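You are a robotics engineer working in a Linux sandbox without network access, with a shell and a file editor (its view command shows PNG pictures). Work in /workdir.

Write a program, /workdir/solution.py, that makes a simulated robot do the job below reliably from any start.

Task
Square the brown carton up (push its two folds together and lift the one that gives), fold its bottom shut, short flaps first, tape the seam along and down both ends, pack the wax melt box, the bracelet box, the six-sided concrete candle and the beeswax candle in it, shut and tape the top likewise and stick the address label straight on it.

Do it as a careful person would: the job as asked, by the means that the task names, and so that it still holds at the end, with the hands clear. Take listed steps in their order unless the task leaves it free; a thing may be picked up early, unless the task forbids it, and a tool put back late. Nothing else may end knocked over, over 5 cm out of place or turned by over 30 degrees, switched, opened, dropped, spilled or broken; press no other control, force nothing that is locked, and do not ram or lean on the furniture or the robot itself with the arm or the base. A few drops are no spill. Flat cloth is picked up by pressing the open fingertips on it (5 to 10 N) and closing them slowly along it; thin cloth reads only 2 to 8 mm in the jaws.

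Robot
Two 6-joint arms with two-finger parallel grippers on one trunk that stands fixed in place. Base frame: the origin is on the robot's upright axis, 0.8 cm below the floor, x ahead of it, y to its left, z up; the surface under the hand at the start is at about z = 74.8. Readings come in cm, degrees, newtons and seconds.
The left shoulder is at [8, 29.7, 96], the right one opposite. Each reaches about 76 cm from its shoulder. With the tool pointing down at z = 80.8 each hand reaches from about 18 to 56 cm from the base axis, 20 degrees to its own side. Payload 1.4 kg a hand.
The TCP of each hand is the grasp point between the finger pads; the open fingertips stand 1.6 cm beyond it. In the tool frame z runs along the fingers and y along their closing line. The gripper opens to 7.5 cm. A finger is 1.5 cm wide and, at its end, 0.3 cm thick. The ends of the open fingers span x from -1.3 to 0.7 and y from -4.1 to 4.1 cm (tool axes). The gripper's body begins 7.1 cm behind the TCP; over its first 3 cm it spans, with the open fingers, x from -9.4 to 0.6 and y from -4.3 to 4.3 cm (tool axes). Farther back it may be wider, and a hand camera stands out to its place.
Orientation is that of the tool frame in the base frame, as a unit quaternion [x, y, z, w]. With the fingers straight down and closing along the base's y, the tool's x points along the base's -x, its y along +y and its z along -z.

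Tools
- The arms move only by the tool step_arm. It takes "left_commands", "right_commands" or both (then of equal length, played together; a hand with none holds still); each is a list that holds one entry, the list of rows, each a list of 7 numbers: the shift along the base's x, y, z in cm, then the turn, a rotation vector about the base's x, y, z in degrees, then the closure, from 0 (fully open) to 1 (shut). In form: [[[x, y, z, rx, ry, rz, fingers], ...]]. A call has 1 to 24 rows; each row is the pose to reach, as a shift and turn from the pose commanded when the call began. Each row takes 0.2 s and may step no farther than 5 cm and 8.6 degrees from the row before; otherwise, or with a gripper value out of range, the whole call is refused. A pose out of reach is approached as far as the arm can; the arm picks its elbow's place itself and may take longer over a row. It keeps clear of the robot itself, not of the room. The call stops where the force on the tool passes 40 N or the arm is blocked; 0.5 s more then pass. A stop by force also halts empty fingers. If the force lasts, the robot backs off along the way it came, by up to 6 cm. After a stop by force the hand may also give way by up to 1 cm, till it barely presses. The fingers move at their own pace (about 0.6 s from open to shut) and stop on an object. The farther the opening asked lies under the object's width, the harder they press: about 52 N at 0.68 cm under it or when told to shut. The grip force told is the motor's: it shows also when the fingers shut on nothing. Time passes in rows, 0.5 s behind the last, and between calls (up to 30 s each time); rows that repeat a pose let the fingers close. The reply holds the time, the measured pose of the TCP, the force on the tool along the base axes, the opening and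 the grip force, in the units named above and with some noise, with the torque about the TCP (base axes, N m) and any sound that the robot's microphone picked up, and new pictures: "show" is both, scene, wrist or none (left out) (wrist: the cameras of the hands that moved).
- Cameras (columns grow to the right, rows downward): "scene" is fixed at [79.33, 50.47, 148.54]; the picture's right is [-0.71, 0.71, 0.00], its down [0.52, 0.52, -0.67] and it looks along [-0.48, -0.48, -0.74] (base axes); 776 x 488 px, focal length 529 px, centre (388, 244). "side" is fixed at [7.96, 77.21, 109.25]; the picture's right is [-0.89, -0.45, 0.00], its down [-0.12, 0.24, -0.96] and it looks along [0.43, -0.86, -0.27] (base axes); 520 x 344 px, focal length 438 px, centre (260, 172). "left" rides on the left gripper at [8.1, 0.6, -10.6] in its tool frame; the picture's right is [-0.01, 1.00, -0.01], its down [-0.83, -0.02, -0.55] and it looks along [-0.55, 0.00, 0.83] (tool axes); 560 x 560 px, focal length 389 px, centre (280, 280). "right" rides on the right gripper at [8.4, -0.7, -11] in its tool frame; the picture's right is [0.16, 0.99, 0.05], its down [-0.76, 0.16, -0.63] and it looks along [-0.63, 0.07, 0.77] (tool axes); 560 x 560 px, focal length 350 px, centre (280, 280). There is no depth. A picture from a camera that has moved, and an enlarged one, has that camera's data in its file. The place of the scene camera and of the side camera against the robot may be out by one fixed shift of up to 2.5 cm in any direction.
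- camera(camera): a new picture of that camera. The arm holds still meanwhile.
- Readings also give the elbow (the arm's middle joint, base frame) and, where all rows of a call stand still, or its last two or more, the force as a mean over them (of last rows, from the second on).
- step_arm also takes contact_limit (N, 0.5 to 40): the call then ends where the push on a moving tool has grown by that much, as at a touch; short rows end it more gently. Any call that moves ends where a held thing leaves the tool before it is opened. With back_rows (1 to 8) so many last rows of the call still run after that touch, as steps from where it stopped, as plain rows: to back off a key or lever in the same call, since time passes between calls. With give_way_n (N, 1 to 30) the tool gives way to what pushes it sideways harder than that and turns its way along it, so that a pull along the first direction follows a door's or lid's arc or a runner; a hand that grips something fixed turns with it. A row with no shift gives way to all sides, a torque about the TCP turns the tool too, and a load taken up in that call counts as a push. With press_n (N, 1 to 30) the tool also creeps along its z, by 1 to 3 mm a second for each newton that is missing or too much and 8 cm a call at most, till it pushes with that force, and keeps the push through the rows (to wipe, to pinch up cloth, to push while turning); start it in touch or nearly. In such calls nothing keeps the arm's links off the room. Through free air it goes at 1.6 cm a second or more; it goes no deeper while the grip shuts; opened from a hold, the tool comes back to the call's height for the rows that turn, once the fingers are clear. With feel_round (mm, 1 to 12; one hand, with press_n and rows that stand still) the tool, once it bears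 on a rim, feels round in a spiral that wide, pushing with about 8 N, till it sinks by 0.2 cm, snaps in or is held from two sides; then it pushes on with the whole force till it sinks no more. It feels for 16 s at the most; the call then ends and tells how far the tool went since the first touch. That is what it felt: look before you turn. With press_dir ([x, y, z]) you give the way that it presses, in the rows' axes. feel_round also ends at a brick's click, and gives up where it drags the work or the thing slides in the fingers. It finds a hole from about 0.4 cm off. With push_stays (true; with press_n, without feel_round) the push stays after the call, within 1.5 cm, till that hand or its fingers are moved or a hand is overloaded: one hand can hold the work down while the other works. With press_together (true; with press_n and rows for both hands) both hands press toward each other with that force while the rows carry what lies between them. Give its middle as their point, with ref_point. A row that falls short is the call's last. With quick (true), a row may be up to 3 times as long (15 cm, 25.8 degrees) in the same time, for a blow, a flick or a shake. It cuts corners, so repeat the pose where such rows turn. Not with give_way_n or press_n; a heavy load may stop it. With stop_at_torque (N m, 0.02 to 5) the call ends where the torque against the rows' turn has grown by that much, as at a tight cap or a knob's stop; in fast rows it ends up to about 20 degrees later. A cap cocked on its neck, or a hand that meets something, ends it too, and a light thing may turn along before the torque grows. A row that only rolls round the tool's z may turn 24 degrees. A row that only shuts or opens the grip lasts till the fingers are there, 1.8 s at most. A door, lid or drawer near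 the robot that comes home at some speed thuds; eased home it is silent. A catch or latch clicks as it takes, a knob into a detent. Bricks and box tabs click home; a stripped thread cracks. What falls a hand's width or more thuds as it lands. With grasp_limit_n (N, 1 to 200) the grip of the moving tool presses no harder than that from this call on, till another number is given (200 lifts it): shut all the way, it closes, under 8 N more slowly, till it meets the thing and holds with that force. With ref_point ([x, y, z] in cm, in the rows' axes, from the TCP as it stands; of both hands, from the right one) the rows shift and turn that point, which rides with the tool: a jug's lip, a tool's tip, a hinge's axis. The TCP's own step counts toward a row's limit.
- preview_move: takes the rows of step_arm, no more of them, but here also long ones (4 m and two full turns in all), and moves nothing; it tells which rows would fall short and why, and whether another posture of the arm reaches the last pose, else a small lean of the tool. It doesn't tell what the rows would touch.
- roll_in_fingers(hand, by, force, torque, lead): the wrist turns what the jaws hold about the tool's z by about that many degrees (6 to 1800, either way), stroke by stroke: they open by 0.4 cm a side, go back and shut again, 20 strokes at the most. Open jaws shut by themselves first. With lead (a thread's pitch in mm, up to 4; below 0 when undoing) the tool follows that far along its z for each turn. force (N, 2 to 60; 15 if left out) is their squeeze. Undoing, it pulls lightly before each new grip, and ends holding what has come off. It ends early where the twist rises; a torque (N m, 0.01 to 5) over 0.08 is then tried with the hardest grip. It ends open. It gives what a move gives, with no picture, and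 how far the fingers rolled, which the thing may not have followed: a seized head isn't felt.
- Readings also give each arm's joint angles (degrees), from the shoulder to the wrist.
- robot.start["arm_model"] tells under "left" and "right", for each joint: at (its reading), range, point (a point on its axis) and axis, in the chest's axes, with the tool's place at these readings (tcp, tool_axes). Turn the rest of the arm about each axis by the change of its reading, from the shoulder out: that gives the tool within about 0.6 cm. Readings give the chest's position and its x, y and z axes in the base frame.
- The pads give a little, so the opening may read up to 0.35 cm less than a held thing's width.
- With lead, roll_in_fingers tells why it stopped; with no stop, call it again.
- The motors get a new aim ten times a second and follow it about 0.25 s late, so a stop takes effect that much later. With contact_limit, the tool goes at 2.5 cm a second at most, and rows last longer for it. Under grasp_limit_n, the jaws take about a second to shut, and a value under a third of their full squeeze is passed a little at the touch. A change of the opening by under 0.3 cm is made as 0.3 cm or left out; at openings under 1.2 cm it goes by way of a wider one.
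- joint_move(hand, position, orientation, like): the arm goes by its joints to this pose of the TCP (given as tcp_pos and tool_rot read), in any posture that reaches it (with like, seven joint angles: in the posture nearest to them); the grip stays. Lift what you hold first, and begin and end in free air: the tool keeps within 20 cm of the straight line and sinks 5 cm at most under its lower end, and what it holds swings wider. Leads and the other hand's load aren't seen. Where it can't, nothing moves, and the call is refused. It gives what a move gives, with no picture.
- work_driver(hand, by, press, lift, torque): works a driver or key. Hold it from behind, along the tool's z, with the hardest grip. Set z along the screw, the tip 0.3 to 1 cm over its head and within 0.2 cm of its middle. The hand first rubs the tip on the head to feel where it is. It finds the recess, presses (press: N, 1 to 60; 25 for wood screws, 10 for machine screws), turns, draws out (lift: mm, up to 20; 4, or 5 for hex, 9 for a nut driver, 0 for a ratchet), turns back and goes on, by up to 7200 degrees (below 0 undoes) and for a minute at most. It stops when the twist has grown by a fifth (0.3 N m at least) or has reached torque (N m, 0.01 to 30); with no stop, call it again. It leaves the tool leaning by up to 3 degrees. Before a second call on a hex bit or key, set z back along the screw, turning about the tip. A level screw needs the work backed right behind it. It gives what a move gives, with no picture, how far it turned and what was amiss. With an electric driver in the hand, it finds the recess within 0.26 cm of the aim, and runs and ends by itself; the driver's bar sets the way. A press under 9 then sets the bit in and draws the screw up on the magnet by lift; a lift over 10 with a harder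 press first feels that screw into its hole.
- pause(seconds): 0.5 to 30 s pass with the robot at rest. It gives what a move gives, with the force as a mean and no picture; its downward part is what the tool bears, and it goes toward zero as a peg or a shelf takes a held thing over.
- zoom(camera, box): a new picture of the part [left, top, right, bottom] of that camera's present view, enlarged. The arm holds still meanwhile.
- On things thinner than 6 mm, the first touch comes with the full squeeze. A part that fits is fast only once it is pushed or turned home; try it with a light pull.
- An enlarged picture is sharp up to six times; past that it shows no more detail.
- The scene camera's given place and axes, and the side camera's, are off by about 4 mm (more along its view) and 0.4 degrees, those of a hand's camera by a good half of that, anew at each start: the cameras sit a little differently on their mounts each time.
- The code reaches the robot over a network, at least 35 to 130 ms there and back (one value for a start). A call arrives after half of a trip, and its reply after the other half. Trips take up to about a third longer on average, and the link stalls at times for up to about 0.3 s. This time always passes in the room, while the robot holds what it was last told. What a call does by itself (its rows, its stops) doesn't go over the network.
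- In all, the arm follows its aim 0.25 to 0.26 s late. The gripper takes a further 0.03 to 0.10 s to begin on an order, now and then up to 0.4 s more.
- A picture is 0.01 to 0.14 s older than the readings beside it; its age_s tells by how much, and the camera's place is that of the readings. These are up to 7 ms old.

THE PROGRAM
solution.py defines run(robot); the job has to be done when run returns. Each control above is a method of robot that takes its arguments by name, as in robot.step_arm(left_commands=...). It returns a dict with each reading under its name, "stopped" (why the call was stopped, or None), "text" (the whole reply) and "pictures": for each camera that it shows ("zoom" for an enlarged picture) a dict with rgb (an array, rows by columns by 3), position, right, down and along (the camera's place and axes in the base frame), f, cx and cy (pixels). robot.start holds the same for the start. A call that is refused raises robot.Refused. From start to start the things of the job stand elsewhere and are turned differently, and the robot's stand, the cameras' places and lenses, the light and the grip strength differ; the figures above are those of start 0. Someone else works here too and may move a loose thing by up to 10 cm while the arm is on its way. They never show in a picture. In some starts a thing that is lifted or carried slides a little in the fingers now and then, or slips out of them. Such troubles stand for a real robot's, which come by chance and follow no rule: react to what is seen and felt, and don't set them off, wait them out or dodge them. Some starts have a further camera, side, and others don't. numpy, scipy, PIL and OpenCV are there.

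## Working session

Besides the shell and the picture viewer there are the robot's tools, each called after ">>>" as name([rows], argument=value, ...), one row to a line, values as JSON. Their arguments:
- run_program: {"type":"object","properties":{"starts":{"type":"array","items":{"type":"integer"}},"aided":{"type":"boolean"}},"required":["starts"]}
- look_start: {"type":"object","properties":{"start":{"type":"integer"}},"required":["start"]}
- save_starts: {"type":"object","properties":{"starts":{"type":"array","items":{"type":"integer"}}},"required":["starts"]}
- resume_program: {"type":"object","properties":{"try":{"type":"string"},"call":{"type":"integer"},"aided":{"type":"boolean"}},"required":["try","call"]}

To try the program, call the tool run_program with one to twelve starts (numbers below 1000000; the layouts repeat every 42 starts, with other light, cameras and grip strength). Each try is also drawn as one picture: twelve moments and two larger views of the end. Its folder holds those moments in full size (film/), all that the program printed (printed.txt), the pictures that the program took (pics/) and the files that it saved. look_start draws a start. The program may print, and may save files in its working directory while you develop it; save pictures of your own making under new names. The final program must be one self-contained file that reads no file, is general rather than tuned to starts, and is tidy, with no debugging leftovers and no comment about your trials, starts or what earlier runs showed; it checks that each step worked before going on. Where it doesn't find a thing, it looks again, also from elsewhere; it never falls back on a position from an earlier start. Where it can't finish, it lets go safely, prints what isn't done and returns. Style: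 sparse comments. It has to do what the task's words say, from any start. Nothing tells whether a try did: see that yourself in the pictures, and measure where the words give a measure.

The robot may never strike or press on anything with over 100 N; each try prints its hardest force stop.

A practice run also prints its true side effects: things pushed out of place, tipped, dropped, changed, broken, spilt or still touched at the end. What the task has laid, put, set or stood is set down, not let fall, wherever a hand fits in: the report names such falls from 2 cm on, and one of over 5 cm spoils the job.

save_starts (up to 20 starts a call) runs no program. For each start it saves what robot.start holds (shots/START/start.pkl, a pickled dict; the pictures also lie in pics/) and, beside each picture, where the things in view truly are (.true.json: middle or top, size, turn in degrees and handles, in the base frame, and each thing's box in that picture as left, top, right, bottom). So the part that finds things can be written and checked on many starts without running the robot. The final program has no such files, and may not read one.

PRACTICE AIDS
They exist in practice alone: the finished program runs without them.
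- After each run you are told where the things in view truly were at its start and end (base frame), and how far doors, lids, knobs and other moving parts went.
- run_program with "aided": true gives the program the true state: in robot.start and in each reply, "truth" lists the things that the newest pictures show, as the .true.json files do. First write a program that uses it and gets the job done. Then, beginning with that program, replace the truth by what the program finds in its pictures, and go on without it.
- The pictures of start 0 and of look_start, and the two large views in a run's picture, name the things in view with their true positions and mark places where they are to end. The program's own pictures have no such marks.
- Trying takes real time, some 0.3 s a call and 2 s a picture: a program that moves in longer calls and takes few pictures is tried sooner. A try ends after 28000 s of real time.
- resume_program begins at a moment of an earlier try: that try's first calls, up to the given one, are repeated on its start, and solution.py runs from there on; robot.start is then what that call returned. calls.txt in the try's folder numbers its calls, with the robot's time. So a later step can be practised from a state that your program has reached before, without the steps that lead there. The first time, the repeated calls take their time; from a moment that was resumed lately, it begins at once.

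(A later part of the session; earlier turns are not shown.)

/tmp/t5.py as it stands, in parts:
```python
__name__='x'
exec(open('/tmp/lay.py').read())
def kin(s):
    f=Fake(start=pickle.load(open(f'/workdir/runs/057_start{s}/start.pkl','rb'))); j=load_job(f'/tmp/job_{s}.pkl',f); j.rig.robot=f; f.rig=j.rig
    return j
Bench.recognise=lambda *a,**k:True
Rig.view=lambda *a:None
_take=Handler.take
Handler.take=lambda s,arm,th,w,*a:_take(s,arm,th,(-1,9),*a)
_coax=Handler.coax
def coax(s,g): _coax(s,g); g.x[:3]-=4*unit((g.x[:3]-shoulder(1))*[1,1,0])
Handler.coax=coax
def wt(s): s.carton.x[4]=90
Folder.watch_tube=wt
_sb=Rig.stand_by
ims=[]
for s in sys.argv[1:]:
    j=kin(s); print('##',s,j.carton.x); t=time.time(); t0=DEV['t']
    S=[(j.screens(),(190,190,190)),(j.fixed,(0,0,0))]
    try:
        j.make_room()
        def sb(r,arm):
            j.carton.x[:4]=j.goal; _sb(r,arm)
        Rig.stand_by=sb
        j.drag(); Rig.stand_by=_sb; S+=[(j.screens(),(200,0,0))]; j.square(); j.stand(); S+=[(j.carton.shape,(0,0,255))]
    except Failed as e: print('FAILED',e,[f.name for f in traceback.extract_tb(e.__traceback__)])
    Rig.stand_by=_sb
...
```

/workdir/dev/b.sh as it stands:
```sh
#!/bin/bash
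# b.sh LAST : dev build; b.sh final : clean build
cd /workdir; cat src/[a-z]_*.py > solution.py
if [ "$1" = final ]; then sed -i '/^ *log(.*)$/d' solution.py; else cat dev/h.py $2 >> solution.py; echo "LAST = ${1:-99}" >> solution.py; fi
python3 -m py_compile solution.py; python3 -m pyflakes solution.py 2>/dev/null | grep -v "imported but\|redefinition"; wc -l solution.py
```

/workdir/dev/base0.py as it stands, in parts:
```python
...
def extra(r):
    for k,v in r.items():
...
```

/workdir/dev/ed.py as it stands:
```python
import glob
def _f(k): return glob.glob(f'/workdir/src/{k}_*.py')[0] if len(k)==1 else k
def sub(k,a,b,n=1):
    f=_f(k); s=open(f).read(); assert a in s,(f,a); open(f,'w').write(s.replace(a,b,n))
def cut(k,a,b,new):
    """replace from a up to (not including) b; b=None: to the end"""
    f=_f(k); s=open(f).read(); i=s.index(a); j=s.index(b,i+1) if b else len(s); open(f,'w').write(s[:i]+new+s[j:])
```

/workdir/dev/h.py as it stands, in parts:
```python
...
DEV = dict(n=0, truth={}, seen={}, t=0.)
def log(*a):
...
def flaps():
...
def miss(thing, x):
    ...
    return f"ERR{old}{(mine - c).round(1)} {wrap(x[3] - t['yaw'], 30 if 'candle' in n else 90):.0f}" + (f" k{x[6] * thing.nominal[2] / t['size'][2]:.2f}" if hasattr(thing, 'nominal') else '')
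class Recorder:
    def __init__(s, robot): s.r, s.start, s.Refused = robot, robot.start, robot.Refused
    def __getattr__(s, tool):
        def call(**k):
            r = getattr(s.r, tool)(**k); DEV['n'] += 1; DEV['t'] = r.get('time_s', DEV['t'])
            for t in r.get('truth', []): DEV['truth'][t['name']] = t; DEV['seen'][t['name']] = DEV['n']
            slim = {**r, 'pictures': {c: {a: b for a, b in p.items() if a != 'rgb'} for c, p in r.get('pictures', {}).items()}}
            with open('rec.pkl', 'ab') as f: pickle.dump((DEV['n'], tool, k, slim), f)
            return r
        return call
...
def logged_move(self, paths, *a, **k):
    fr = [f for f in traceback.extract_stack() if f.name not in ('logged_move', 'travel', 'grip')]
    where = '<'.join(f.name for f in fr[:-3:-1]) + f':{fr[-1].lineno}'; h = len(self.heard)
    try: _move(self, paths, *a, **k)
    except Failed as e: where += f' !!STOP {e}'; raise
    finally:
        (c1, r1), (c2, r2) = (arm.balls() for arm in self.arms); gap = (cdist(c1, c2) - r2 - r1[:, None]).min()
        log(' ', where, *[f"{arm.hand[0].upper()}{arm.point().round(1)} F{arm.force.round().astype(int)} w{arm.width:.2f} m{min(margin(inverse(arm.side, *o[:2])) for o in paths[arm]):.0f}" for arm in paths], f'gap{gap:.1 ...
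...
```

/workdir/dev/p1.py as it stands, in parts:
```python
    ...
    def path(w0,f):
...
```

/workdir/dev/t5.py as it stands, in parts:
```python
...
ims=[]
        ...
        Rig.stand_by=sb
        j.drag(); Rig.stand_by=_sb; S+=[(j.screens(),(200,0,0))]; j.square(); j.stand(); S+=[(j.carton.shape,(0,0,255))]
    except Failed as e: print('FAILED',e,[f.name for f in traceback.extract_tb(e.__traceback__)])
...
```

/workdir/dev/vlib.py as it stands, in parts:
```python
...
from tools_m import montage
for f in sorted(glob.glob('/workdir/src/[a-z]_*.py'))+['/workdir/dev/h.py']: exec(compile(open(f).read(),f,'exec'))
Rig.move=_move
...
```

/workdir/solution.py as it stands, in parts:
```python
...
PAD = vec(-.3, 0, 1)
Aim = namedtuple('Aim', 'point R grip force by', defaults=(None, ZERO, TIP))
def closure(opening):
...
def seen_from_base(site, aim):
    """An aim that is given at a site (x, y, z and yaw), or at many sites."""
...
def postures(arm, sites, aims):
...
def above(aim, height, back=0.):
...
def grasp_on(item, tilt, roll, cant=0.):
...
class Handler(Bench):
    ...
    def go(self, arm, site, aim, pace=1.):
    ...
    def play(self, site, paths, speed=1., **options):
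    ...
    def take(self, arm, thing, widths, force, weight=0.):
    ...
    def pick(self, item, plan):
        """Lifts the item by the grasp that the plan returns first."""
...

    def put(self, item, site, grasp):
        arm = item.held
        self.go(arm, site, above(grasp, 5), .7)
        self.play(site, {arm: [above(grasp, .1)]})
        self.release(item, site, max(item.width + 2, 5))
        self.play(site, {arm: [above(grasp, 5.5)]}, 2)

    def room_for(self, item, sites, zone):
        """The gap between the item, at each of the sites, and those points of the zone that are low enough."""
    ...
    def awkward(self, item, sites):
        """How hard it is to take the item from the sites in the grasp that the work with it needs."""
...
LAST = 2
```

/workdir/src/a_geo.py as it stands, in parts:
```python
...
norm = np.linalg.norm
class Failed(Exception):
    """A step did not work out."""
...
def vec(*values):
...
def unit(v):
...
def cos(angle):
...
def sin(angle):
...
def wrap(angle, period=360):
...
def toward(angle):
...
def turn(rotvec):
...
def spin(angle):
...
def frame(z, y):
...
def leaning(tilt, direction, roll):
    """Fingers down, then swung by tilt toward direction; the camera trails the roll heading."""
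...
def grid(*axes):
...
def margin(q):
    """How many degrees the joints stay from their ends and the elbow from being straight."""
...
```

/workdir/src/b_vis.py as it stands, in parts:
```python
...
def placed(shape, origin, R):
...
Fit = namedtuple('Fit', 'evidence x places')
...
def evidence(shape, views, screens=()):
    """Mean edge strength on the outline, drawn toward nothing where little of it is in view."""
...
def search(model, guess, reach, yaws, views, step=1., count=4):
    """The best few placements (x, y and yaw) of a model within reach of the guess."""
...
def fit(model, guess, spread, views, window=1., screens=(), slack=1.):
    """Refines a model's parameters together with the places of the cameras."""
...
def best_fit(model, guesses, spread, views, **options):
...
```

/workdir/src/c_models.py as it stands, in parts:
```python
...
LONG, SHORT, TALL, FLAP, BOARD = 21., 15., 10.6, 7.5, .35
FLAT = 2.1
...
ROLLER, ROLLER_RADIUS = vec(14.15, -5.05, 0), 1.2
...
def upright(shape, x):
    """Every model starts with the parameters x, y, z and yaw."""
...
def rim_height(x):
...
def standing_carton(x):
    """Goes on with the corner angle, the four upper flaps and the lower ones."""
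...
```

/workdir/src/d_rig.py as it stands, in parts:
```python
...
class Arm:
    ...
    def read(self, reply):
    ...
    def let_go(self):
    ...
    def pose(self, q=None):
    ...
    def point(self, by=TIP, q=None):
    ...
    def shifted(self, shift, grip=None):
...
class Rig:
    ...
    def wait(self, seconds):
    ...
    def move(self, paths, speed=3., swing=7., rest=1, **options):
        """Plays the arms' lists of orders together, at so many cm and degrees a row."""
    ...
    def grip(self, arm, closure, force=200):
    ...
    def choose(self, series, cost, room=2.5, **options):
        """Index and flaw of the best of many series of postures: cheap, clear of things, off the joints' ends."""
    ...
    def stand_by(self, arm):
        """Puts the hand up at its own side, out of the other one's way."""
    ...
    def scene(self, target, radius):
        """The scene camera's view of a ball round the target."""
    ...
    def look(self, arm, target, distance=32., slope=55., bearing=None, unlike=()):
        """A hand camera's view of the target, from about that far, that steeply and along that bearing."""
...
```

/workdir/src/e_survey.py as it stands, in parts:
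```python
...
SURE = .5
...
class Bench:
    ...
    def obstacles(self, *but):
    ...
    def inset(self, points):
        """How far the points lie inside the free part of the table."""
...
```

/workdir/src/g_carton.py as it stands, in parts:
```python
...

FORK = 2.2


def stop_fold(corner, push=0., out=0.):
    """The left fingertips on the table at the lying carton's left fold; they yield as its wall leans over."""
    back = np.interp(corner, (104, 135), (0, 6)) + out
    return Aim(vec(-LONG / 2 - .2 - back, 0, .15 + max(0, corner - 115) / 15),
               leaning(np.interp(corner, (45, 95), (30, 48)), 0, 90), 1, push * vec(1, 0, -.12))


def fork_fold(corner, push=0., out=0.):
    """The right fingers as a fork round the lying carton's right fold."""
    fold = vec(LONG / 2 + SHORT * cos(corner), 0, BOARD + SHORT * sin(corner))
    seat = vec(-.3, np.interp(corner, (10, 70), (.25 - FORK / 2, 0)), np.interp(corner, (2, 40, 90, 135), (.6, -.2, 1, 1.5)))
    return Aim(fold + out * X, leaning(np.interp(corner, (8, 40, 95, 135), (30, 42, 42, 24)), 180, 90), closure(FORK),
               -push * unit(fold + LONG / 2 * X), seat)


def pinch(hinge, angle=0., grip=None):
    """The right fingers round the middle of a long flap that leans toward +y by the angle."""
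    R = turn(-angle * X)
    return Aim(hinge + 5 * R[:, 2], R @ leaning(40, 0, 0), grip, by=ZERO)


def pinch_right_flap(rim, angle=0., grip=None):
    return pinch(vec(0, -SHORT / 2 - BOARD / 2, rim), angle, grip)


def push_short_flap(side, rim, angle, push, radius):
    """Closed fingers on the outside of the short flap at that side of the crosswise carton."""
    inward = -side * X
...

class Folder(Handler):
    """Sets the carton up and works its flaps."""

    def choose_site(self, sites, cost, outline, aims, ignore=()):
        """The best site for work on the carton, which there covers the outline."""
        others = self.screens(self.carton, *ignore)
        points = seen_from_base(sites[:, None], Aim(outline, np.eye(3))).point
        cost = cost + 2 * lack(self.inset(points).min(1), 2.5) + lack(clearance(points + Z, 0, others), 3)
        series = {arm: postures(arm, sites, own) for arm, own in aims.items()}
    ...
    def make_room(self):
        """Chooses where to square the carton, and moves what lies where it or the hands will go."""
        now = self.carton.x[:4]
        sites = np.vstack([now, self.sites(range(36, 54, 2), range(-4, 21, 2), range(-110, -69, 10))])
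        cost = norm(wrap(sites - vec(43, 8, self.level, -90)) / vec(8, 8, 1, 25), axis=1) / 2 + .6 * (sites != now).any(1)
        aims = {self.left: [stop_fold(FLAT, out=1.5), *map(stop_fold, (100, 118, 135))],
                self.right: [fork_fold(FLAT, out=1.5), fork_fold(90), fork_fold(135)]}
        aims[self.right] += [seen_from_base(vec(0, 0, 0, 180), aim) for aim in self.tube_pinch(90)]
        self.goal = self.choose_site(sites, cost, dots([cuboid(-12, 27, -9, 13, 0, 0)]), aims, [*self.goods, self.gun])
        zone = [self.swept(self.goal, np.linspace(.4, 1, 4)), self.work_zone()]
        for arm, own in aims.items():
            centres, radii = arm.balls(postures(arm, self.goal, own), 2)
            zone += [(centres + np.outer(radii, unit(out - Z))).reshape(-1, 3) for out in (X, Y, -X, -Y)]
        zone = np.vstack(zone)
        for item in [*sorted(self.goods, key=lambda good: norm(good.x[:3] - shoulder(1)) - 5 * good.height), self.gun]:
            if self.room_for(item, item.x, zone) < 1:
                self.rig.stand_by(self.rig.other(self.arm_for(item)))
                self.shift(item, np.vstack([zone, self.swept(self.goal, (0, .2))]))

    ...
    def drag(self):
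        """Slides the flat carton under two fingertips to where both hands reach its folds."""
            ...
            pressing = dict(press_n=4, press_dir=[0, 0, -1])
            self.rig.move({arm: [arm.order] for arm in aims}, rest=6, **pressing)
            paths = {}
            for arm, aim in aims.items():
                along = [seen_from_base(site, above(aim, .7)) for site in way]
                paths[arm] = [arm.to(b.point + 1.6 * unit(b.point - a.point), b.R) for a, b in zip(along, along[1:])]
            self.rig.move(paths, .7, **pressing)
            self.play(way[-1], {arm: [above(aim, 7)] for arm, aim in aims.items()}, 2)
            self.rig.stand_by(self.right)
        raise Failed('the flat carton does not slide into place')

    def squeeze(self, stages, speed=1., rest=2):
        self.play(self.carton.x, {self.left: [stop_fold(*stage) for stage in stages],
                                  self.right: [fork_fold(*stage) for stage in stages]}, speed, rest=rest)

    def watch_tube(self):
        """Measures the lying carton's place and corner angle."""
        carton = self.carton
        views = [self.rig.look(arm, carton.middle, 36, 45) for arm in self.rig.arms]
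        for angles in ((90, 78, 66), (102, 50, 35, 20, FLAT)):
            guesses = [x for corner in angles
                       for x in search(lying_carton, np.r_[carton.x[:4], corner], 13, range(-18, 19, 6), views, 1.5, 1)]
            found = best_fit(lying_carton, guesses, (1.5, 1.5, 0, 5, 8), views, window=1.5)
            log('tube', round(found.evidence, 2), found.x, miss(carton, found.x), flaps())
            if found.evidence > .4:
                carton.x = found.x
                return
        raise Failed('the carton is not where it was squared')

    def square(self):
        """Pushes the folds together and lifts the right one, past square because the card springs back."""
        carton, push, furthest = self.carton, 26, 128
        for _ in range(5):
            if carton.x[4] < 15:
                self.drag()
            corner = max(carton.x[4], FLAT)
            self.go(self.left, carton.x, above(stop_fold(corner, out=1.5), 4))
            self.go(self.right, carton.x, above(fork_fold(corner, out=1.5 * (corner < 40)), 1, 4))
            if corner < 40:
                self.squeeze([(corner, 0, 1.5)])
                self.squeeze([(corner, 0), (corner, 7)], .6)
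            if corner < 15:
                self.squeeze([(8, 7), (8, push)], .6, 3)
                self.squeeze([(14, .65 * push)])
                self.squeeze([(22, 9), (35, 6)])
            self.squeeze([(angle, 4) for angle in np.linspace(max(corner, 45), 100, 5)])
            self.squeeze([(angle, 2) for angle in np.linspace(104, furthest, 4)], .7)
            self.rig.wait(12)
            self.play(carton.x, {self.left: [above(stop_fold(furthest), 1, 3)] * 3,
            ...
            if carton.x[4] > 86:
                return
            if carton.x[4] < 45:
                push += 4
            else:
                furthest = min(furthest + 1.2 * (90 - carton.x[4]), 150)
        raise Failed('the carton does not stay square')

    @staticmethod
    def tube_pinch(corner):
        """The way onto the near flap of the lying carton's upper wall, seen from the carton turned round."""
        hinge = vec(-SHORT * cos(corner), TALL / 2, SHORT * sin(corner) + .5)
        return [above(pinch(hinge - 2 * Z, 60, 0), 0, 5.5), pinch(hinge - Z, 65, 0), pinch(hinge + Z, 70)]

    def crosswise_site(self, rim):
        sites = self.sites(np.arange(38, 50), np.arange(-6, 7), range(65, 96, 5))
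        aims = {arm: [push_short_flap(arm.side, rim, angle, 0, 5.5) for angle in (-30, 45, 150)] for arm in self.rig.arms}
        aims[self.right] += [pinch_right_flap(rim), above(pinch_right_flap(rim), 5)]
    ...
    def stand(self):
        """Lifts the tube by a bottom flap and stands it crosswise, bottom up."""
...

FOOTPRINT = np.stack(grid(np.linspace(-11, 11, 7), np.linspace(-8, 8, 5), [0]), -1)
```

```bash
cd /workdir; grep "TRIAL\|FLAT" runs/059*/log.txt; grep "play" runs/059*/log.txt | head -9 | sed 's/ B[-0-9,]* T[-0-9,]*//; s/play<[a-z_:0-9]*//'
```

```text
117 195s TRIAL 35 30 1.25 [2.0, 2.0, 2.0, 7.300000000000011] [-8.6 15.7  2.8] [  7.5 -17.2  -2. ]
122 212s FLAT 2.0
131 226s TRIAL 35 30 0 [2.0, 2.0, 2.0, 2.0, 2.0] [-4.5 22.4  2.4] [  7.4 -21.   -3.6]
141 243s TRIAL 35 30 1.55 [2.0, 2.0, 2.0, 7.1] [-7.8 13.8  0.6] [ -2.8 -13.6  -0.8]
146 260s FLAT 2.0
153 272s TRIAL 35 30 0.9 [2.0, 2.0, 7.7] [ 8.5 15.9  2.8] [ -2.7 -13.7  -0.5]
158 288s FLAT 2.0
165 300s TRIAL 25 30 1.25 [2.0, 2.0, 7.7] [ 7.8 12.8  2.1] [ -0.1 -14.7  -1.9]
170 316s FLAT 2.0
177 328s TRIAL 45 30 1.25 [2.0, 2.9000000000000057, 7.400000000000006] [-8.4 11.6  4.6] [  2.5 -14.8  -1.7]
182 344s FLAT 2.0
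191 359s TRIAL 35 8 0 [2.0, 2.0, 2.0, 2.0, 2.0] [ 9.6 23.1  3.3] [  9.4 -19.   -2.4]
202 378s TRIAL 25 8 0 [2.0, 2.0, 2.0, 2.0, 2.0] [10.6 23.2  4.6] [ -4.1 -22.7  -0.3]
213 397s TRIAL 45 8 0 [2.0, 2.0, 2.0, 2.0, 2.0] [ 0.7 22.9  2. ] [ -4.3 -22.1  -1.1]
110 184s    L[47.5 19.1 77.1] F[0 1 4] w0.00 m37 R[ 46.9 -20.8  77.4] F[-1  0  3] w1.27 m36  C[47.5, 6.8, 74.3] y-91 t0 w2/178 
111 186s    L[47.4 19.3 73.8] F[-8 -1  6] w0.00 m42 R[ 46.6 -20.9  74.1] F[-6  0  6] w1.27 m41  C[47.5, 6.8, 74.3] y-91 t0 w2/178 
112 188s    L[47.3 18.8 73.8] F[ 6 13 10] w0.00 m44 R[ 46.6 -20.1  74.1] F[ 6 -9  8] w1.30 m42  C[47.5, 6.8, 74.3] y-91 t0 w2/178 
113 190s    L[47.4 17.4 73.9] F[-3  6  3] w0.00 m44 R[ 46.7 -19.   74.3] F[ 2 -6  1] w1.24 m43  C[47.5, 6.9, 74.4] y-92 t0 w2/178 
114 191s    L[47.5 17.3 73.9] F[-6  7  2] w0.00 m44 R[ 46.8 -18.9  75.6] F[ 0 -7 -4] w1.24 m40  C[47.6, 6.9, 74.7] y-92 t2 w2/178 
115 192s    L[47.5 17.2 73.9] F[ 5 10  2] w0.00 m43 R[ 46.9 -18.8  75.7] F[  7 -11  -2] w1.22 m40  C[47.6, 6.9, 74.7] y-92 t2 w2/178 
116 194s    L[47.5 17.1 74. ] F[ 9 15  2] w0.00 m41 R[ 46.8 -18.6  75.9] F[  3 -15  -2] w1.19 m40  C[47.7, 6.9, 74.8] y-91 t2 w2/178 
117 195s    L[47.4 17.  74. ] F[-9 16  3] w0.00 m38 R[ 46.7 -18.5  75.9] F[  8 -17  -2] w1.16 m41  C[47.6, 6.9, 74.3] y-92 t0 w7/173 
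118 198s    L[47.6 17.6 74.1] F[-6  2  0] w0.00 m43 R[ 46.8 -19.2  74.8] F[-4 -2  2] w1.27 m42  C[47.7, 6.9, 74.4] y-92 t1 w5/175 
```

```bash
cd /workdir
sed -n '/^def run/,$p' runs/042*/solution.py | tail -n +5 | head -12 | cut -c1-200; grep -h "^t[0-9a-c]" runs/047*/printed.txt runs/046*/printed.txt | cut -c1-130
```

```text
    L=lambda s,z,F=0,t=75,sl=1.5,g=1:push('left',c+(s-7.6)*a+(rim+z)*Z+sl*u,tilted(a,t,-u),-F*Z,g)
    def st(tag,*L,pic=True,**k):
        r=b.go(right=[G(*x) for x in L],v=.6,w=3,hold=2,**k); gstate(b,tag,c,u,rim,pic)
    b.go(left=[L(9.6,1),L(2,1,0,60,-1),L(2,.4,10,60,-1)],v=1.5,hold=1); box_state(b,'left')
    st('t0',(3,1.3,42,3,7),pic=False)
    st('t1',(10.3,1.3,35,3,6))
    st('t2',(11.5,.7,32,0,6),(11.9,-.5,30,-3,4),(11.9,-3,30,-4,3))
    st('t3',(11.9,-3,45,-4,0),pic=False)
    st('t4',(11.9,-3,55,-4,0),pic=False)
    st('t5',(12.4,-3,65,-4,0),pic=False)
    st('t6',(12.8,-3,75,-4,3))
    st('t7',(15,-3,75,0,0))
t0 read [-13.2  -0.3  -2.3] 56 true [-13.    0.2  -2.9] 56 20.0 88 box 0.0 0.0 -150.0 F [13. -3. -9.]
t1 read [-11.7  -0.8  -3.2] 58 true [-12.3   0.2  -3.4] 56 20.0 88 box 0.2 0.2 -149.0 F [-1. -2. -7.]
t2 read [-11.5  -0.7  -1.1] 57 true [-12.    0.1  -1.4] 56 20.0 88 box 0.2 0.2 -149.0 F [ 5. -3. -9.]
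t3 read [-11.3  -1.2   0.3] 53 true [-11.7  -0.4  -0.2] 52 24.0 89 box 0.2 0.2 -149.0 F [-14.   2.  -0.]
t4 read [-10.7  -1.2   1. ] 50 true [-11.   -0.6   0.5] 49 28.0 89 box 0.2 0.2 -149.0 F [-13.   1.   0.]
t5 read [-6.8  0.7  1. ] 44 true [-7.5  1.4  1.1] 42 25.0 86 box 0.2 0.0 -149.0 F [-7.  2.  6.]
t0 read [ 9.7 -0.   1.1] 26 true [9.4 0.2 1.1] 24 30.0 88 box 0.0 0.0 -149.0 F [-3.  1.  3.]
t1 read [11.  -0.2  1.1] 26 true [10.7  0.1  1. ] 24 30.0 88 box -0.1 0.5 -149.0 F [-0.  2.  2.]
t2 read [13.  -0.  -0.2] 27 true [12.8  0.4 -0.6] 26 29.0 87 box 0.0 0.6 -149.0 F [ 0. -3. -6.]
t3 read [12.6  0.  -0.8] 26 true [12.4  0.5 -1.3] 26 29.0 87 box 0.0 0.6 -149.0 F [ 2.  1. -0.]
t4 read [12.1  0.1 -0.8] 26 true [12.2  0.6 -1.6] 26 29.0 87 box 0.0 0.6 -149.0 F [ 5.  4. -1.]
t5 read [12.1  0.  -2.2] 26 true [12.1  0.5 -2.9] 26 29.0 87 box 0.0 0.6 -149.0 F [ 6.  2. -0.]
t6 read [12.   0.2 -5.4] 26 true [12.1  0.6 -6. ] 26 29.0 87 box -0.1 0.6 -149.0 F [ 4.  5. -2.]
t7 read [11.6  0.3 -5. ] 39 true [12.   0.5 -5.9] 40 29.0 86 box -0.3 0.8 -148.0 F [ 9. -4. -9.]
t8 read [11.5  0.3 -4.8] 49 true [12.1  0.4 -5.7] 50 29.0 86 box -0.3 0.8 -148.0 F [ 11.  -3. -10.]
t9 read [11.7  0.2 -4.8] 57 true [12.3  0.6 -5.5] 58 28.0 87 box -0.2 0.9 -148.0 F [11. -1. -7.]
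ta read [12.1 -0.3 -4.4] 64 true [12.7  0.1 -5. ] 65 29.0 88 box -0.2 0.9 -148.0 F [12. -2. -6.]
tb read [15.2  0.3 -5.3] 56 true [15.5  0.4 -5.9] 56 28.0 87 box -0.3 0.9 -148.0 F [-4.  1. -2.]
tc read [18.6  0.   1.5] 49 true [18.7  0.1  0.9] 49 29.0 87 box -0.3 0.9 -148.0 F [-1. -0. -6.]
```

```bash
cd /workdir && python3 - <<'E'
exec(open('/workdir/dev/ed.py').read())
cut('g','FORK = 2.2','def pinch(','''FORK = 2.2
FOOTPRINT = np.stack(grid(np.linspace(-10.5, 10.5, 7), np.linspace(-7.5, 7.5, 5), [0]), -1)
LEFT_FLAP, NEAR_FLAP, RIGHT_FLAP, FAR_FLAP = range(5, 9)


def right_fold(corner):
    return vec(LONG / 2 + SHORT * cos(corner), 0, BOARD + SHORT * sin(corner))


def poke_fold(side, opening, out, height, push=0., down=0., tilt=33.):
    """With one fingertip on the table, the other one's edge is as high as that fold's crease."""
    fold = right_fold(FLAT)[0] if side < 0 else -LONG / 2
    return Aim(vec(fold - side * (out + (opening + .6) * cos(tilt)), 0, height), leaning(tilt, 90 - 90 * side, 90),
               closure(opening), vec(side * push, 0, -down), vec(-.3, side * (opening / 2 + .3), 1.6))


def stop_fold(corner, push=0.):
    """The left fingertips at the lying carton's left fold; they yield as its wall leans over."""
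    return poke_fold(1, 0, np.interp(corner, (104, 135), (0, 6)), max(0, corner - 110) / 16, push, 0,
                     np.interp(corner, (45, 95), (33, 48)))


def fork_fold(corner, push=0.):
    """The right fingers as a fork round the lying carton's right fold."""
    fold, seat = right_fold(corner), vec(-.3, 0, np.interp(corner, (40, 90, 135), (.2, 1, 1.5)))
    return Aim(fold, leaning(np.interp(corner, (25, 95, 135), (50, 42, 24)), 180, 90), closure(FORK),
               -push * unit(fold + LONG / 2 * X), seat)


''')
sub('g','''

FOOTPRINT = np.stack(grid(np.linspace(-11, 11, 7), np.linspace(-8, 8, 5), [0]), -1)
''','')
sub('g','''[stop_fold(FLAT, out=1.5), *map(stop_fold, (100, 118, 135))]''','''[poke_fold(1, 0, 1.5, 0), *map(stop_fold, (100, 118, 135))]''')
sub('g','[fork_fold(FLAT, out=1.5),','[poke_fold(-1, 1, 1.5, 0),')
sub('g','''            self.rig.stand_by(self.right)
        raise Failed('the flat''','''            self.carton.x[:4] = way[-1]
            self.rig.stand_by(self.right)
        raise Failed('the flat''')
cut('g','    def squeeze(','    def watch_tube(','''    def break_open(self, attempt):
        """Pushes the flat carton's folds together at their creases and lifts the right one as it gives."""
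        site, arms = self.carton.x, self.rig.arms
        openings, push = {self.left: 0, self.right: (1.1, .8, 1.45)[attempt % 3]}, min(24 + 3 * attempt, 31)
        tops = dict.fromkeys(arms, 0)

        def both(out, lift, *forces):
            return {arm: [poke_fold(arm.side, openings[arm], out, tops[arm] + lift[arm is self.right], *forces)]
                    for arm in arms}

        def arc(*stages):
            paths = {arm: [] for arm in arms}
            for corner, force in stages:
                fold = right_fold(corner)
                (left,), (right,) = both(0, (0, 0), force, force * fold[2] / 30).values()
                paths[self.left].append(left)
                paths[self.right].append(right._replace(point=right.point + fold - right_fold(FLAT)))
            self.play(site, paths, .9, rest=2)

        for arm, (aim,) in both(1.3, (3, 3)).items():
            self.go(arm, site, aim)
        touching = both(1.3, (-.7, -.7))
        self.play(site, touching, rest=2)
        tops = {arm: arm.point(aim.by)[2] - self.level for arm, (aim,) in touching.items()}
        log('tops', vec([*tops.values()]))
        self.play(site, both(1.3, (.1, .1)))
        self.play(site, both(0, (0, 0), 9, 1.5), .5)
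        self.play(site, both(0, (0, 1.5), 11, 1))
        span = norm(self.left.point() - self.right.point())
        self.play(site, both(0, (0, 1.5), push, 1), .6, rest=2)
        arc((14, .7 * push), (24, 11), (36, 9))
        log('shrink', span - norm(self.left.point() - self.right.point()))
        if span - norm(self.left.point() - self.right.point()) > 1:
            arc((50, 6), (70, 4))
            self.rig.wait(3)
            arc((55, 2), (40, 0), (30, -3))
            site[4] = 40
        else:
            arc((8, 6), (FLAT, 0))
        self.rig.move({arm: [arm.shifted(up * Z - 3 * arm.side * toward(site[3])) for up in (1, 5)] for arm in arms}, 1.5)

    def bend_over(self, furthest, seconds):
        """Leads the right fold on past square and holds it there, since the card springs back."""
        site = self.carton.x
        corner = site[4]
        self.go(self.left, site, above(stop_fold(corner), 0, 4))
        self.go(self.right, site, above(fork_fold(corner), 0, 4)._replace(grip=closure(3.5)))
        stages = [(corner, 0), *((angle, 4) for angle in np.linspace(corner, 100, 6)),
                  *((angle, 2) for angle in np.linspace(105, furthest, 4))]
        self.play(site, {self.left: [stop_fold(*stage) for stage in stages],
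                         self.right: [fork_fold(*stage) for stage in stages]}, .8)
        self.rig.wait(seconds)
        self.play(site, {self.left: [above(stop_fold(furthest), 1, 3)] * 3,
                         self.right: [fork_fold(115), fork_fold(100), above(fork_fold(90), 0, 5)]})
        site[4] = 88

''')
cut('g','    def watch_tube(','    @staticmethod\n    def tube_pinch','''    def watch_tube(self):
        """Measures the lying carton's place and corner angle."""
        carton = self.carton
        views = [self.rig.look(arm, carton.middle, 36, 45) for arm in self.rig.arms] + [self.rig.scene(carton.middle, 24)]
        best = Fit(0, None, None)
        for angles in (np.unique(np.maximum(carton.x[4] + vec(-10, 0, 10), FLAT)), np.arange(FLAT, 110, 10)):
            guesses = [x for corner in angles
                       for x in search(lying_carton, np.r_[carton.x[:4], corner], 13, range(-18, 19, 6), views, 1.5, 1)]
            found = best_fit(lying_carton, guesses, (1.5, 1.5, 0, 5, 8), views, window=1.5)
            log('tube', round(found.evidence, 2), found.x, miss(carton, found.x), flaps())
            best = max(best, found, key=lambda found: found.evidence)
            if best.evidence > SURE:
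                break
        if best.evidence < .35:
            raise Failed('the carton is not where it was squared')
        carton.x = best.x

    def square(self):
        carton, furthest, seconds = self.carton, 132, 15
        for attempt in range(8):
            if carton.x[4] < 18:
                self.drag()
                self.break_open(attempt)
            elif carton.x[4] < 86 - attempt / 2:
                if carton.x[4] > 70:
                    furthest, seconds = 137, 30
                self.bend_over(furthest, seconds)
            else:
                return
            self.watch_tube()
        raise Failed('the carton does not stay square')

''')
sub('g','''class Folder(Handler):''','''def push_left_flap(rim, y, z, down=0., tilt=75., x=-1.5, grip=1.):
    """The left fingers, nearly level and across the carton."""
    return Aim(vec(x, y, rim + z), leaning(tilt, -90, -90), grip, -down * Z)


def push_right_flap(rim, y, z, down=0.):
    return Aim(vec(-4.5, y, rim + z), frame(vec(.75, .9, -1), Y), 1, -down * Z)


class Folder(Handler):''')
open('/workdir/src/g_carton.py','a').write('''
    def watch(self, *arms):
        """Measures the standing carton's place and flaps."""
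        carton, rig = self.carton, self.rig
        target, best = carton.x[:3] + rim_height(carton.x) * Z, Fit(0, None, None)
        views = [rig.look(arm, target, 32, 50) for arm in arms] + [rig.scene(carton.middle, 22)]
        for reach, yaws in ((0, ()), (14, range(-24, 25, 6)), (21, range(-90, 90, 8))):
            guesses = search(standing_carton, carton.x, reach, yaws, views, 1.5, 3) if reach else [carton.x]
            x = best_fit(standing_carton, guesses, STANDING_SPREAD, views, window=1.5).x
            for flap in range(4):
                options = [np.r_[x[:5 + flap], angle, x[6 + flap:]] for angle in np.r_[x[5 + flap], -72:110:6]]
                x = max(options, key=lambda x: flap_evidence(x, flap, views) - abs(x - carton.x)[5 + flap] / 400)
            found = fit(standing_carton, x, STANDING_SPREAD, views, .6)
            log('watch', round(found.evidence, 2), found.x.round(1), miss(carton, found.x), flaps())
            best = max(best, found, key=lambda found: found.evidence)
            if best.evidence > .45:
                break
        if best.evidence < .33:
            raise Failed('the carton is not standing as it should')
        carton.x = best.x

    def fold_short_flaps(self):
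        """Bends both short flaps in past level, so that they stay level when let go."""
        carton, arms = self.carton, self.rig.arms
        self.watch(*arms)
        for furthest, seconds in ((146, 8), (158, 12), (168, 20)):
            rim = rim_height(carton.x) - BOARD
            paths = {}
            for arm, flap in zip(arms, (FAR_FLAP, NEAR_FLAP)):
                angle = carton.x[flap]
                self.go(arm, carton.x, push_short_flap(arm.side, rim, angle - 25, 0, 9))
                paths[arm] = [push_short_flap(arm.side, rim, angle - 12, 0, 6)]
                paths[arm] += [push_short_flap(arm.side, rim, a, min(6, (a - angle) / 12), np.interp(a, (40, 110), (5.5, 4.3)))
                               for a in np.linspace(angle, furthest, 9)]
            self.play(carton.x, paths, .8)
            self.rig.wait(seconds)
            self.play(carton.x, {arm: [push_short_flap(arm.side, rim, *stage) for stage in ((120, 3, 4.3), (85, 0, 4.5), (30, 0, 8))]
                                 for arm in arms})
            carton.x[[NEAR_FLAP, FAR_FLAP]] = .6 * furthest
            self.watch(*arms)
            if carton.x[[NEAR_FLAP, FAR_FLAP]].min() > 82:
                return

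    def carry(self, goal):
        """Moves the standing carton by its right flap, and keeps hold of that."""
        carton, arm = self.carton, self.right
        grasp = pinch_right_flap(rim_height(carton.x), carton.x[RIGHT_FLAP])
        self.rig.stand_by(self.left)
        self.go(arm, carton.x, above(grasp, 3, 4)._replace(grip=closure(5)))
        self.play(carton.x, {arm: [grasp]}, 2)
        self.take(arm, carton, (.15, .7), 25)
        way = [seen_from_base(site, above(grasp, .5)) for site in np.linspace(carton.x[:4], goal, 8)]
        self.play(np.zeros(4), {arm: [*way, seen_from_base(goal, grasp)]}, 1.5, swing=5, rest=2)
        carton.x[:4], carton.held = goal, None
        arm.let_go()

    def let_flap_go(self):
        arm = self.right
        self.rig.grip(arm, closure(4))
        self.rig.move({arm: [arm.shifted(3 * Z - 4 * arm.order.R[:, 2])]})

    def fold_long_flaps(self):
        """Ends with the left fingers across both flaps."""
        carton, left, right = self.carton, self.left, self.right
        rim = rim_height(carton.x) + .1
        self.carry(self.taping_site(rim))
        self.watch(left)
        site, near, far = carton.x, partial(push_left_flap, rim), partial(push_right_flap, rim)
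        self.go(left, site, near(11, 5, 0, 65))
        self.play(site, {left: [near(7.6, 5, 0, 70), near(4.6, 4.5), near(.6, 3.5), near(.6, .6, 3), near(1.1, .6, 8)]}, rest=10)
        self.play(site, {left: [near(2.6, 3), near(7.6, 5, 0, 70), near(10.6, 3, 0, 65, grip=.1),
                                near(10.6, -1, 0, 65, -3.5, .1), near(8.2, -1.3, 0, 65, -3.5, .1)]}, 1.5)
        site[LEFT_FLAP] = 50
        self.let_flap_go()
        self.go(right, site, far(-10.8, 5.5))
        self.play(site, {right: [far(-7.6, 5.5), far(.4, 4.8), far(-.1, 2.5, 2), far(-1.6, .6, 7), far(-2.9, .6, 9)]}, .8)
        self.play(site, {left: [near(10.6, 0, 0, 62, -3.5, .1), near(9.6, 7, 0, 60), near(.6, 7.5, 0, 70)]}, 2)
        self.play(site, {left: [near(-1.4, 4), near(-2, .6, 3), near(-2, .5, 14)]}, .8)
        self.play(site, {right: [far(-2.9, .6), far(-3.6, 4), far(-7.6, 10)]}, 1.5)
        site[5:9] = 90
        self.watch(right)
        if carton.x[[LEFT_FLAP, RIGHT_FLAP]].min() < 78:
            raise Failed('the long flaps are not shut')
''')
sub('g','''def right_fold(corner):''','''def flap_evidence(x, flap, views):
    shape = standing_carton(x)
    return evidence([shape.pop(3 * flap + 1)], views, shape)


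def right_fold(corner):''')
sub('g',"range(5, 9)\n","range(5, 9)\nSTANDING_SPREAD = (1.5, 1.5, 0, 5, 2, 8, 8, 8, 8, 0)\n")
sub('f','''    def put(self, item, site, grasp):
        arm = item.held
        self.go(arm, site, above(grasp, 5), .7)
''','''    def in_hand(self, item, grasp):
        """The grasp as the hand's camera shows it, since things slide in the fingers."""
        arm = item.held
        view = self.rig.view(arm)
        R = arm.pose()[1] @ grasp.R.T
        origin = arm.point(PAD) - R @ grasp.point
        sliding = frame(Z, grasp.R[:, 1])

        def model(x):
            return placed(item.model(np.r_[np.zeros(6), item.x[6]]), *(R @ part for part in slid(x)))

        def slid(x):
            S = turn(sliding @ x[3:])
            return origin @ R + sliding @ x[:3] + grasp.point - S @ grasp.point, S

        guesses = [vec(0, 0, 0, 0, pitch, 0) for pitch in (0, -12, 12)]
        found = best_fit(model, guesses, (.6, .15, .6, 1, 5, 1), [view], window=.7, slack=.3)
        log('inhand', item.name, round(found.evidence, 2), found.x.round(1), miss(item, np.r_[R @ slid(found.x)[0], 0, 0, 0, item.x[6]]))
        if found.evidence < .4:
            return grasp
        shift, S = slid(found.x)
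        return grasp._replace(point=(grasp.point + origin @ R - shift) @ S, R=S.T @ grasp.R)

    def put(self, item, site, grasp):
        arm = item.held
        self.go(arm, site, above(grasp, 5), .7)
        grasp = self.in_hand(item, grasp)
''')
sub('g',"if self.room_for(item, item.x, zone) < 1:","if self.room_for(item, item.x, zone) < 1 or item is self.gun and self.awkward(item, item.x) > 1.5:")
E
cat > src/h_tape.py <<'E'


# ---------------------------------------------------------------- taping and turning over

END = LONG / 2 + BOARD + ROLLER_RADIUS
# Roller along the seam and above the top, the gun's pitch, push outward and downward, the gun's yaw.
TAPE_START = ((END + 1.3, 3, 42), (END + 1.3, -1, 46, 0, 0, -8), (END + 1, -3.4, 56, 0, 0, -9))
TAPE_FAR_END = ((END, -3.4, 56, -7, 0, -9), (END, -1.8, 56, -7, -1, -9), (END - .1, -.2, 52, -7, -1, -6),
                (END - .5, .8, 48, -5, 0, -2), (END - 1.5, 1.3, 45, -1, 6), (6, 1.3, 45, -1, 7))
TAPE_TOP = ((-3, 1.3, 40, -2, 7), (-9.3, 1.3, 26, -1, 7))
TAPE_NEAR_END = ((-10.7, 1.3, 25, 0, 5), (-END - .35, 1, 25, 0, 1), (-END - .15, -.4, 25), (-END + .1, -.8, 25, 6, 1),
                 (-END + .1, -2.4, 25, 8, 2), (-END + .1, -5.3, 25, 8, 3))
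TAPE_CUT = ((-END + .1, -5.3, 40, 8, 2), (-END + .1, -5.3, 50, 7, 2), (-END - .3, -5.3, 58, 6, 2))
TAPE_OFF = ((-15, -5.3, 55), (-18, 2, 48))


def roll_tape(grasp, top, stages):
    """Aims for the gun's roller on the lengthwise carton."""
    def aim(x, z, pitch, outward=0, down=0, yaw=0):
        G = spin(yaw) @ turn(pitch * Y) @ turn(90 * X)
        return Aim(vec(x, 0, top + z), G @ grasp.R, None, vec(outward, 0, -down), PAD + (ROLLER - grasp.point) @ grasp.R)

    return [aim(*stage) for stage in stages]


class Taper(Folder):
    def taping_site(self, rim):
        sites = self.sites(np.arange(42, 54), np.arange(-7, 4), range(18, 40, 3))
        aims = {self.left: [push_left_flap(rim, -2, .5), push_left_flap(rim, 10.6, -1, 0, 65, -3.5),
                            push_left_flap(rim, 5.6, 0, 0, 25)],
                self.right: [pinch_right_flap(rim), push_right_flap(rim, .4, 4.8),
                             *roll_tape(grasp_on(self.gun, self.gun.tilt, 0), rim, TAPE_START + TAPE_NEAR_END[::5] + TAPE_CUT)]}
        cost = norm((sites - vec(47, -2, self.level, 28)) / vec(10, 10, 1, 20), axis=1)
        return self.choose_site(sites, cost, .85 * FOOTPRINT, aims, [self.gun])

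    def tape(self):
        """Up the far end, along the seam and down the near end, while the left hand holds the carton."""
        rig, gun, left, right = self.rig, self.gun, self.left, self.right
        grasp, = self.pick(gun, lambda: [grasp_on(gun, gun.tilt, 0)])
        site, rim = self.carton.x, rim_height(self.carton.x)
        hold = partial(push_left_flap, rim + .1)

        def roll(stages, speed=.5):
            self.play(site, {right: roll_tape(grasp, rim + BOARD, stages)}, speed, swing=3)
            log('roller', *roller_state(self, grasp))

        self.go(right, site, above(roll_tape(grasp, rim + BOARD, TAPE_START)[0], 2), .7)
        grasp = self.in_hand(gun, grasp)
        rig.heard = ''
        roll(TAPE_START, 1)
        roll(TAPE_FAR_END[:1])
        roll(TAPE_FAR_END[1:])
        self.play(site, {left: [hold(-2, 1), hold(5.6, 1, 0, 60, -1), hold(5.6, .4, 12, 60, -1)]}, 1.5)
        roll(TAPE_TOP, .7)
        self.play(site, {left: [hold(5.6, 1.5, 0, 60, -1), hold(5.6, 1.5, 0, 25, 0), hold(5.6, .2, 18, 25, 0)]})
        roll(TAPE_NEAR_END, .4)
        roll(TAPE_CUT, .6)
        roll(TAPE_OFF, 1.5)
        self.play(site, {left: [hold(5.6, 2, 0, 25, 0), hold(13, 6, 0, 25, 0)]}, 2)
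        self.put(gun, gun.x[:4], grasp)

    def side_grip(self, arm, stages):
        """Closed fingertips against a long wall, turned so that the arm gets through all the stages."""
        azimuth, dip, roll = grid(range(-24, 25, 8), (8, 14, 20), range(0, 360, 12))
        z = toward(azimuth - 90 * arm.side) * cos(dip)[:, None] - np.outer(sin(dip), Z)
        R = frame(z, Z) @ spin(roll)

        def aims(R):
            return [seen_from_base(site, Aim(vec(x, arm.side * (SHORT / 2 + .4 + out), height), R, 1, -arm.side * push * Y))
                    for site, x, height, out, push in stages]

        best, flaw = self.rig.choose({arm: postures(arm, np.zeros(4), aims(R))}, (azimuth ** 2 + dip ** 2) / 500, 2,
                                     opening=0, shape=self.obstacles(self.carton), alone=True)
        log('side', flaw, azimuth[best], dip[best], roll[best], margin(postures(arm, np.zeros(4), aims(R[best]))).round())
        return aims(R[best])

    def turn_over(self):
        """Lifts the carton between two fingertips near its open end, so that it swings over."""
        carton, arms = self.carton, self.rig.arms
        self.watch(*arms)
        now = carton.x[:4]
        goal = vec(43, 0, self.level, 10)
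        goal[0] += max(0, 1.5 - self.inset(upright([FOOTPRINT], goal)[0]).min())
        stages = [(now, -2.5, 9.5, 3.5, 0), (now, -2.5, 8.4, 1.5, 0), (now, -2.5, 8.4, 0, 0), (now, -2.5, 8.4, 0, 7)]
        stages += [(goal, x, height, 0, 7) for x, height in
                   ((-2.5, 8.6), (-2.5, 19), (-7, 18.5), (-3, 16.5), (1, 14.5), (2, 12), (2.5, 9.3))]
        stages += [(goal, 2.5, 9.3, 0, 0), (goal, 2.5, 10, 3.5, 0)]
        paths = {arm: self.side_grip(arm, stages) for arm in arms}
        for arm in arms:
            self.go(arm, np.zeros(4), paths[arm][0])
        for first, last, speed in ((1, 4, .5), (4, 5, .8), (5, 6, .8), (6, 9, .8), (9, 11, .8), (11, 13, .8)):
            self.play(np.zeros(4), {arm: path[first:last] for arm, path in paths.items()}, speed, rest=3)
        carton.x = np.r_[goal, 90, 0, 0, 0, 0, 90]
        self.watch(*arms)
E
cat > src/y_run.py <<'E'


class Job(Taper):
    STEPS = ('survey', 'make_room', 'square', 'stand', 'fold_short_flaps', 'fold_long_flaps', 'tape', 'turn_over')
E
python3 - <<'E'
exec(open('/workdir/dev/ed.py').read())
sub('/workdir/dev/h.py','class Recorder:','''def roller_state(j, grasp):
    x = j.carton.x; S = spin(x[3]); o = x[:3] + (rim_height(x) + BOARD) * Z; G = j.right.pose()[1] @ grasp.R.T
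    g = DEV['truth']['red tape gun']; hv = vec(g['handles'][0]) - g['centre']; p = 191 - np.degrees(np.arctan2(hv[2], -np.hypot(*hv[:2])))
    true = g['centre'] + spin(g['yaw']) @ turn(p * Y) @ turn(90 * X) @ ROLLER
    c = DEV['truth']['brown carton']; yaw = x[3] + wrap(c['yaw'] - x[3], 180); T = spin(yaw); w = vec(c['centre'])
    oc = w - np.sign((w - x[:3]) @ S[:, 1]) * 7.675 * T[:, 1] + (TALL / 2 + BOARD) * Z
    return ((j.right.point(PAD + (ROLLER - grasp.point) @ grasp.R) - o) @ S).round(1), round(-np.degrees(np.arcsin(G[2, 0]))), 'true', ((true - oc) @ T).round(1), round(p), round(g['yaw'] - yaw), g['tilt']
class Recorder:''')
sub('/workdir/dev/h.py',"('logged_move', 'travel', 'grip')]\n    where = '<'.join(f.name for f in fr[:-3:-1]) + f':{fr[-1].lineno}'","('logged_move', 'travel', 'grip', 'go', 'play')]\n    where = f'{fr[-1].name}:{fr[-1].lineno}'")
sub('/tmp/t5.py',"j.square(); j.stand();","j.break_open(0); j.carton.x[4]=40; j.square(); j.stand(); j.fold_short_flaps(); j.fold_long_flaps(); j.tape(); j.turn_over();")
sub('/tmp/t5.py',"_sb=Rig","Folder.watch=lambda s,*arms:[s.rig.look(a,s.carton.x[:3]+rim_height(s.carton.x)*Z,32,50) for a in arms]\nHandler.in_hand=lambda s,i,g:g\nroller_state=lambda *a:()\n_sb=Rig")
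E
python3 /tmp/t5.py 3 4 6 7 9 12 15 16 19 2>&1 | uniq | cut -c1-170 | grep -v "flaw 0.[0-2] [a-z]* [01]\.\|roller\|tops\|shrink\|side 0.[01]"
```

```text
## 3 [ 47.37  -0.43  75.11 -70.92   2.1 ]
40 side 0.3092626123422567 -24.0 20.0 276.0 [ 7. 17. 17. 17. 25. 28. 21. 28. 28. 28. 28. 28. 25.]
3 339
## 4 [ 32.47  -1.16  73.52 -21.33   2.1 ]
41 side 1.2980207968305537 -24.0 20.0 276.0 [ 3. 15. 15. 15. 17. 23. 12. 20. 26. 26. 26. 26. 23.]
4 340
## 6 [ 53.25  17.78  74.29 -99.9    2.1 ]
40 site [ 46.     6.    74.29 -90.  ] flaw 0.8 cost 0.8 [42. 35. 36. 31.] [45. 41. 15.  5. 13. 12.]
40 side 1.773061646399656 -24.0 20.0 312.0 [ 2. 15. 15. 15. 24. 24. 21. 24. 24. 24. 24. 24. 21.]
4 334
## 7 [ 41.45  -6.46  73.41 -97.11   2.1 ]
40 side 1.7654886154953544 -24.0 20.0 276.0 [ 2. 14. 18. 18. 20. 26. 15. 23. 30. 30. 30. 30. 26.]
3 345
## 9 [ 42.67   6.78  74.63 -70.39   2.1 ]
40 side 0.2632054552113678 -8.0 14.0 204.0 [ 7. 11. 14. 14. 10. 10. 11. 10.  9.  9.  9.  9.  7.]
40 side 0.9876336804702375 -24.0 20.0 288.0 [ 6. 16. 15. 15. 18. 25. 14. 22. 27. 27. 27. 27. 23.]
3 326
## 12 [  50.82   17.15   73.75 -124.32    2.1 ]
40 side 0.958897582848273 -24.0 20.0 276.0 [ 5. 15. 15. 15. 16. 23. 12. 20. 27. 27. 27. 27. 23.]
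4 314
## 15 [ 51.49  15.08  73.81 -73.01   2.1 ]
40 site [ 46.     6.    73.81 -90.  ] flaw 0.7 cost 0.8 [45. 38. 38. 34.] [41. 37. 11.  5. 13. 12.]
40 side 4.98489783707159 -24.0 20.0 264.0 [-1.  5. 10. 10. 23. 24. 18. 24. 24. 24. 24. 24. 21.]
3 309
## 16 [ 39.73   3.53  74.59 -77.19   2.1 ]
4 351
## 19 [  44.25    4.12   73.65 -123.09    2.1 ]
40 side 0.8248958142089025 -24.0 20.0 276.0 [ 5. 15. 15. 15. 17. 24. 13. 20. 27. 27. 27. 27. 23.]
3 333
```

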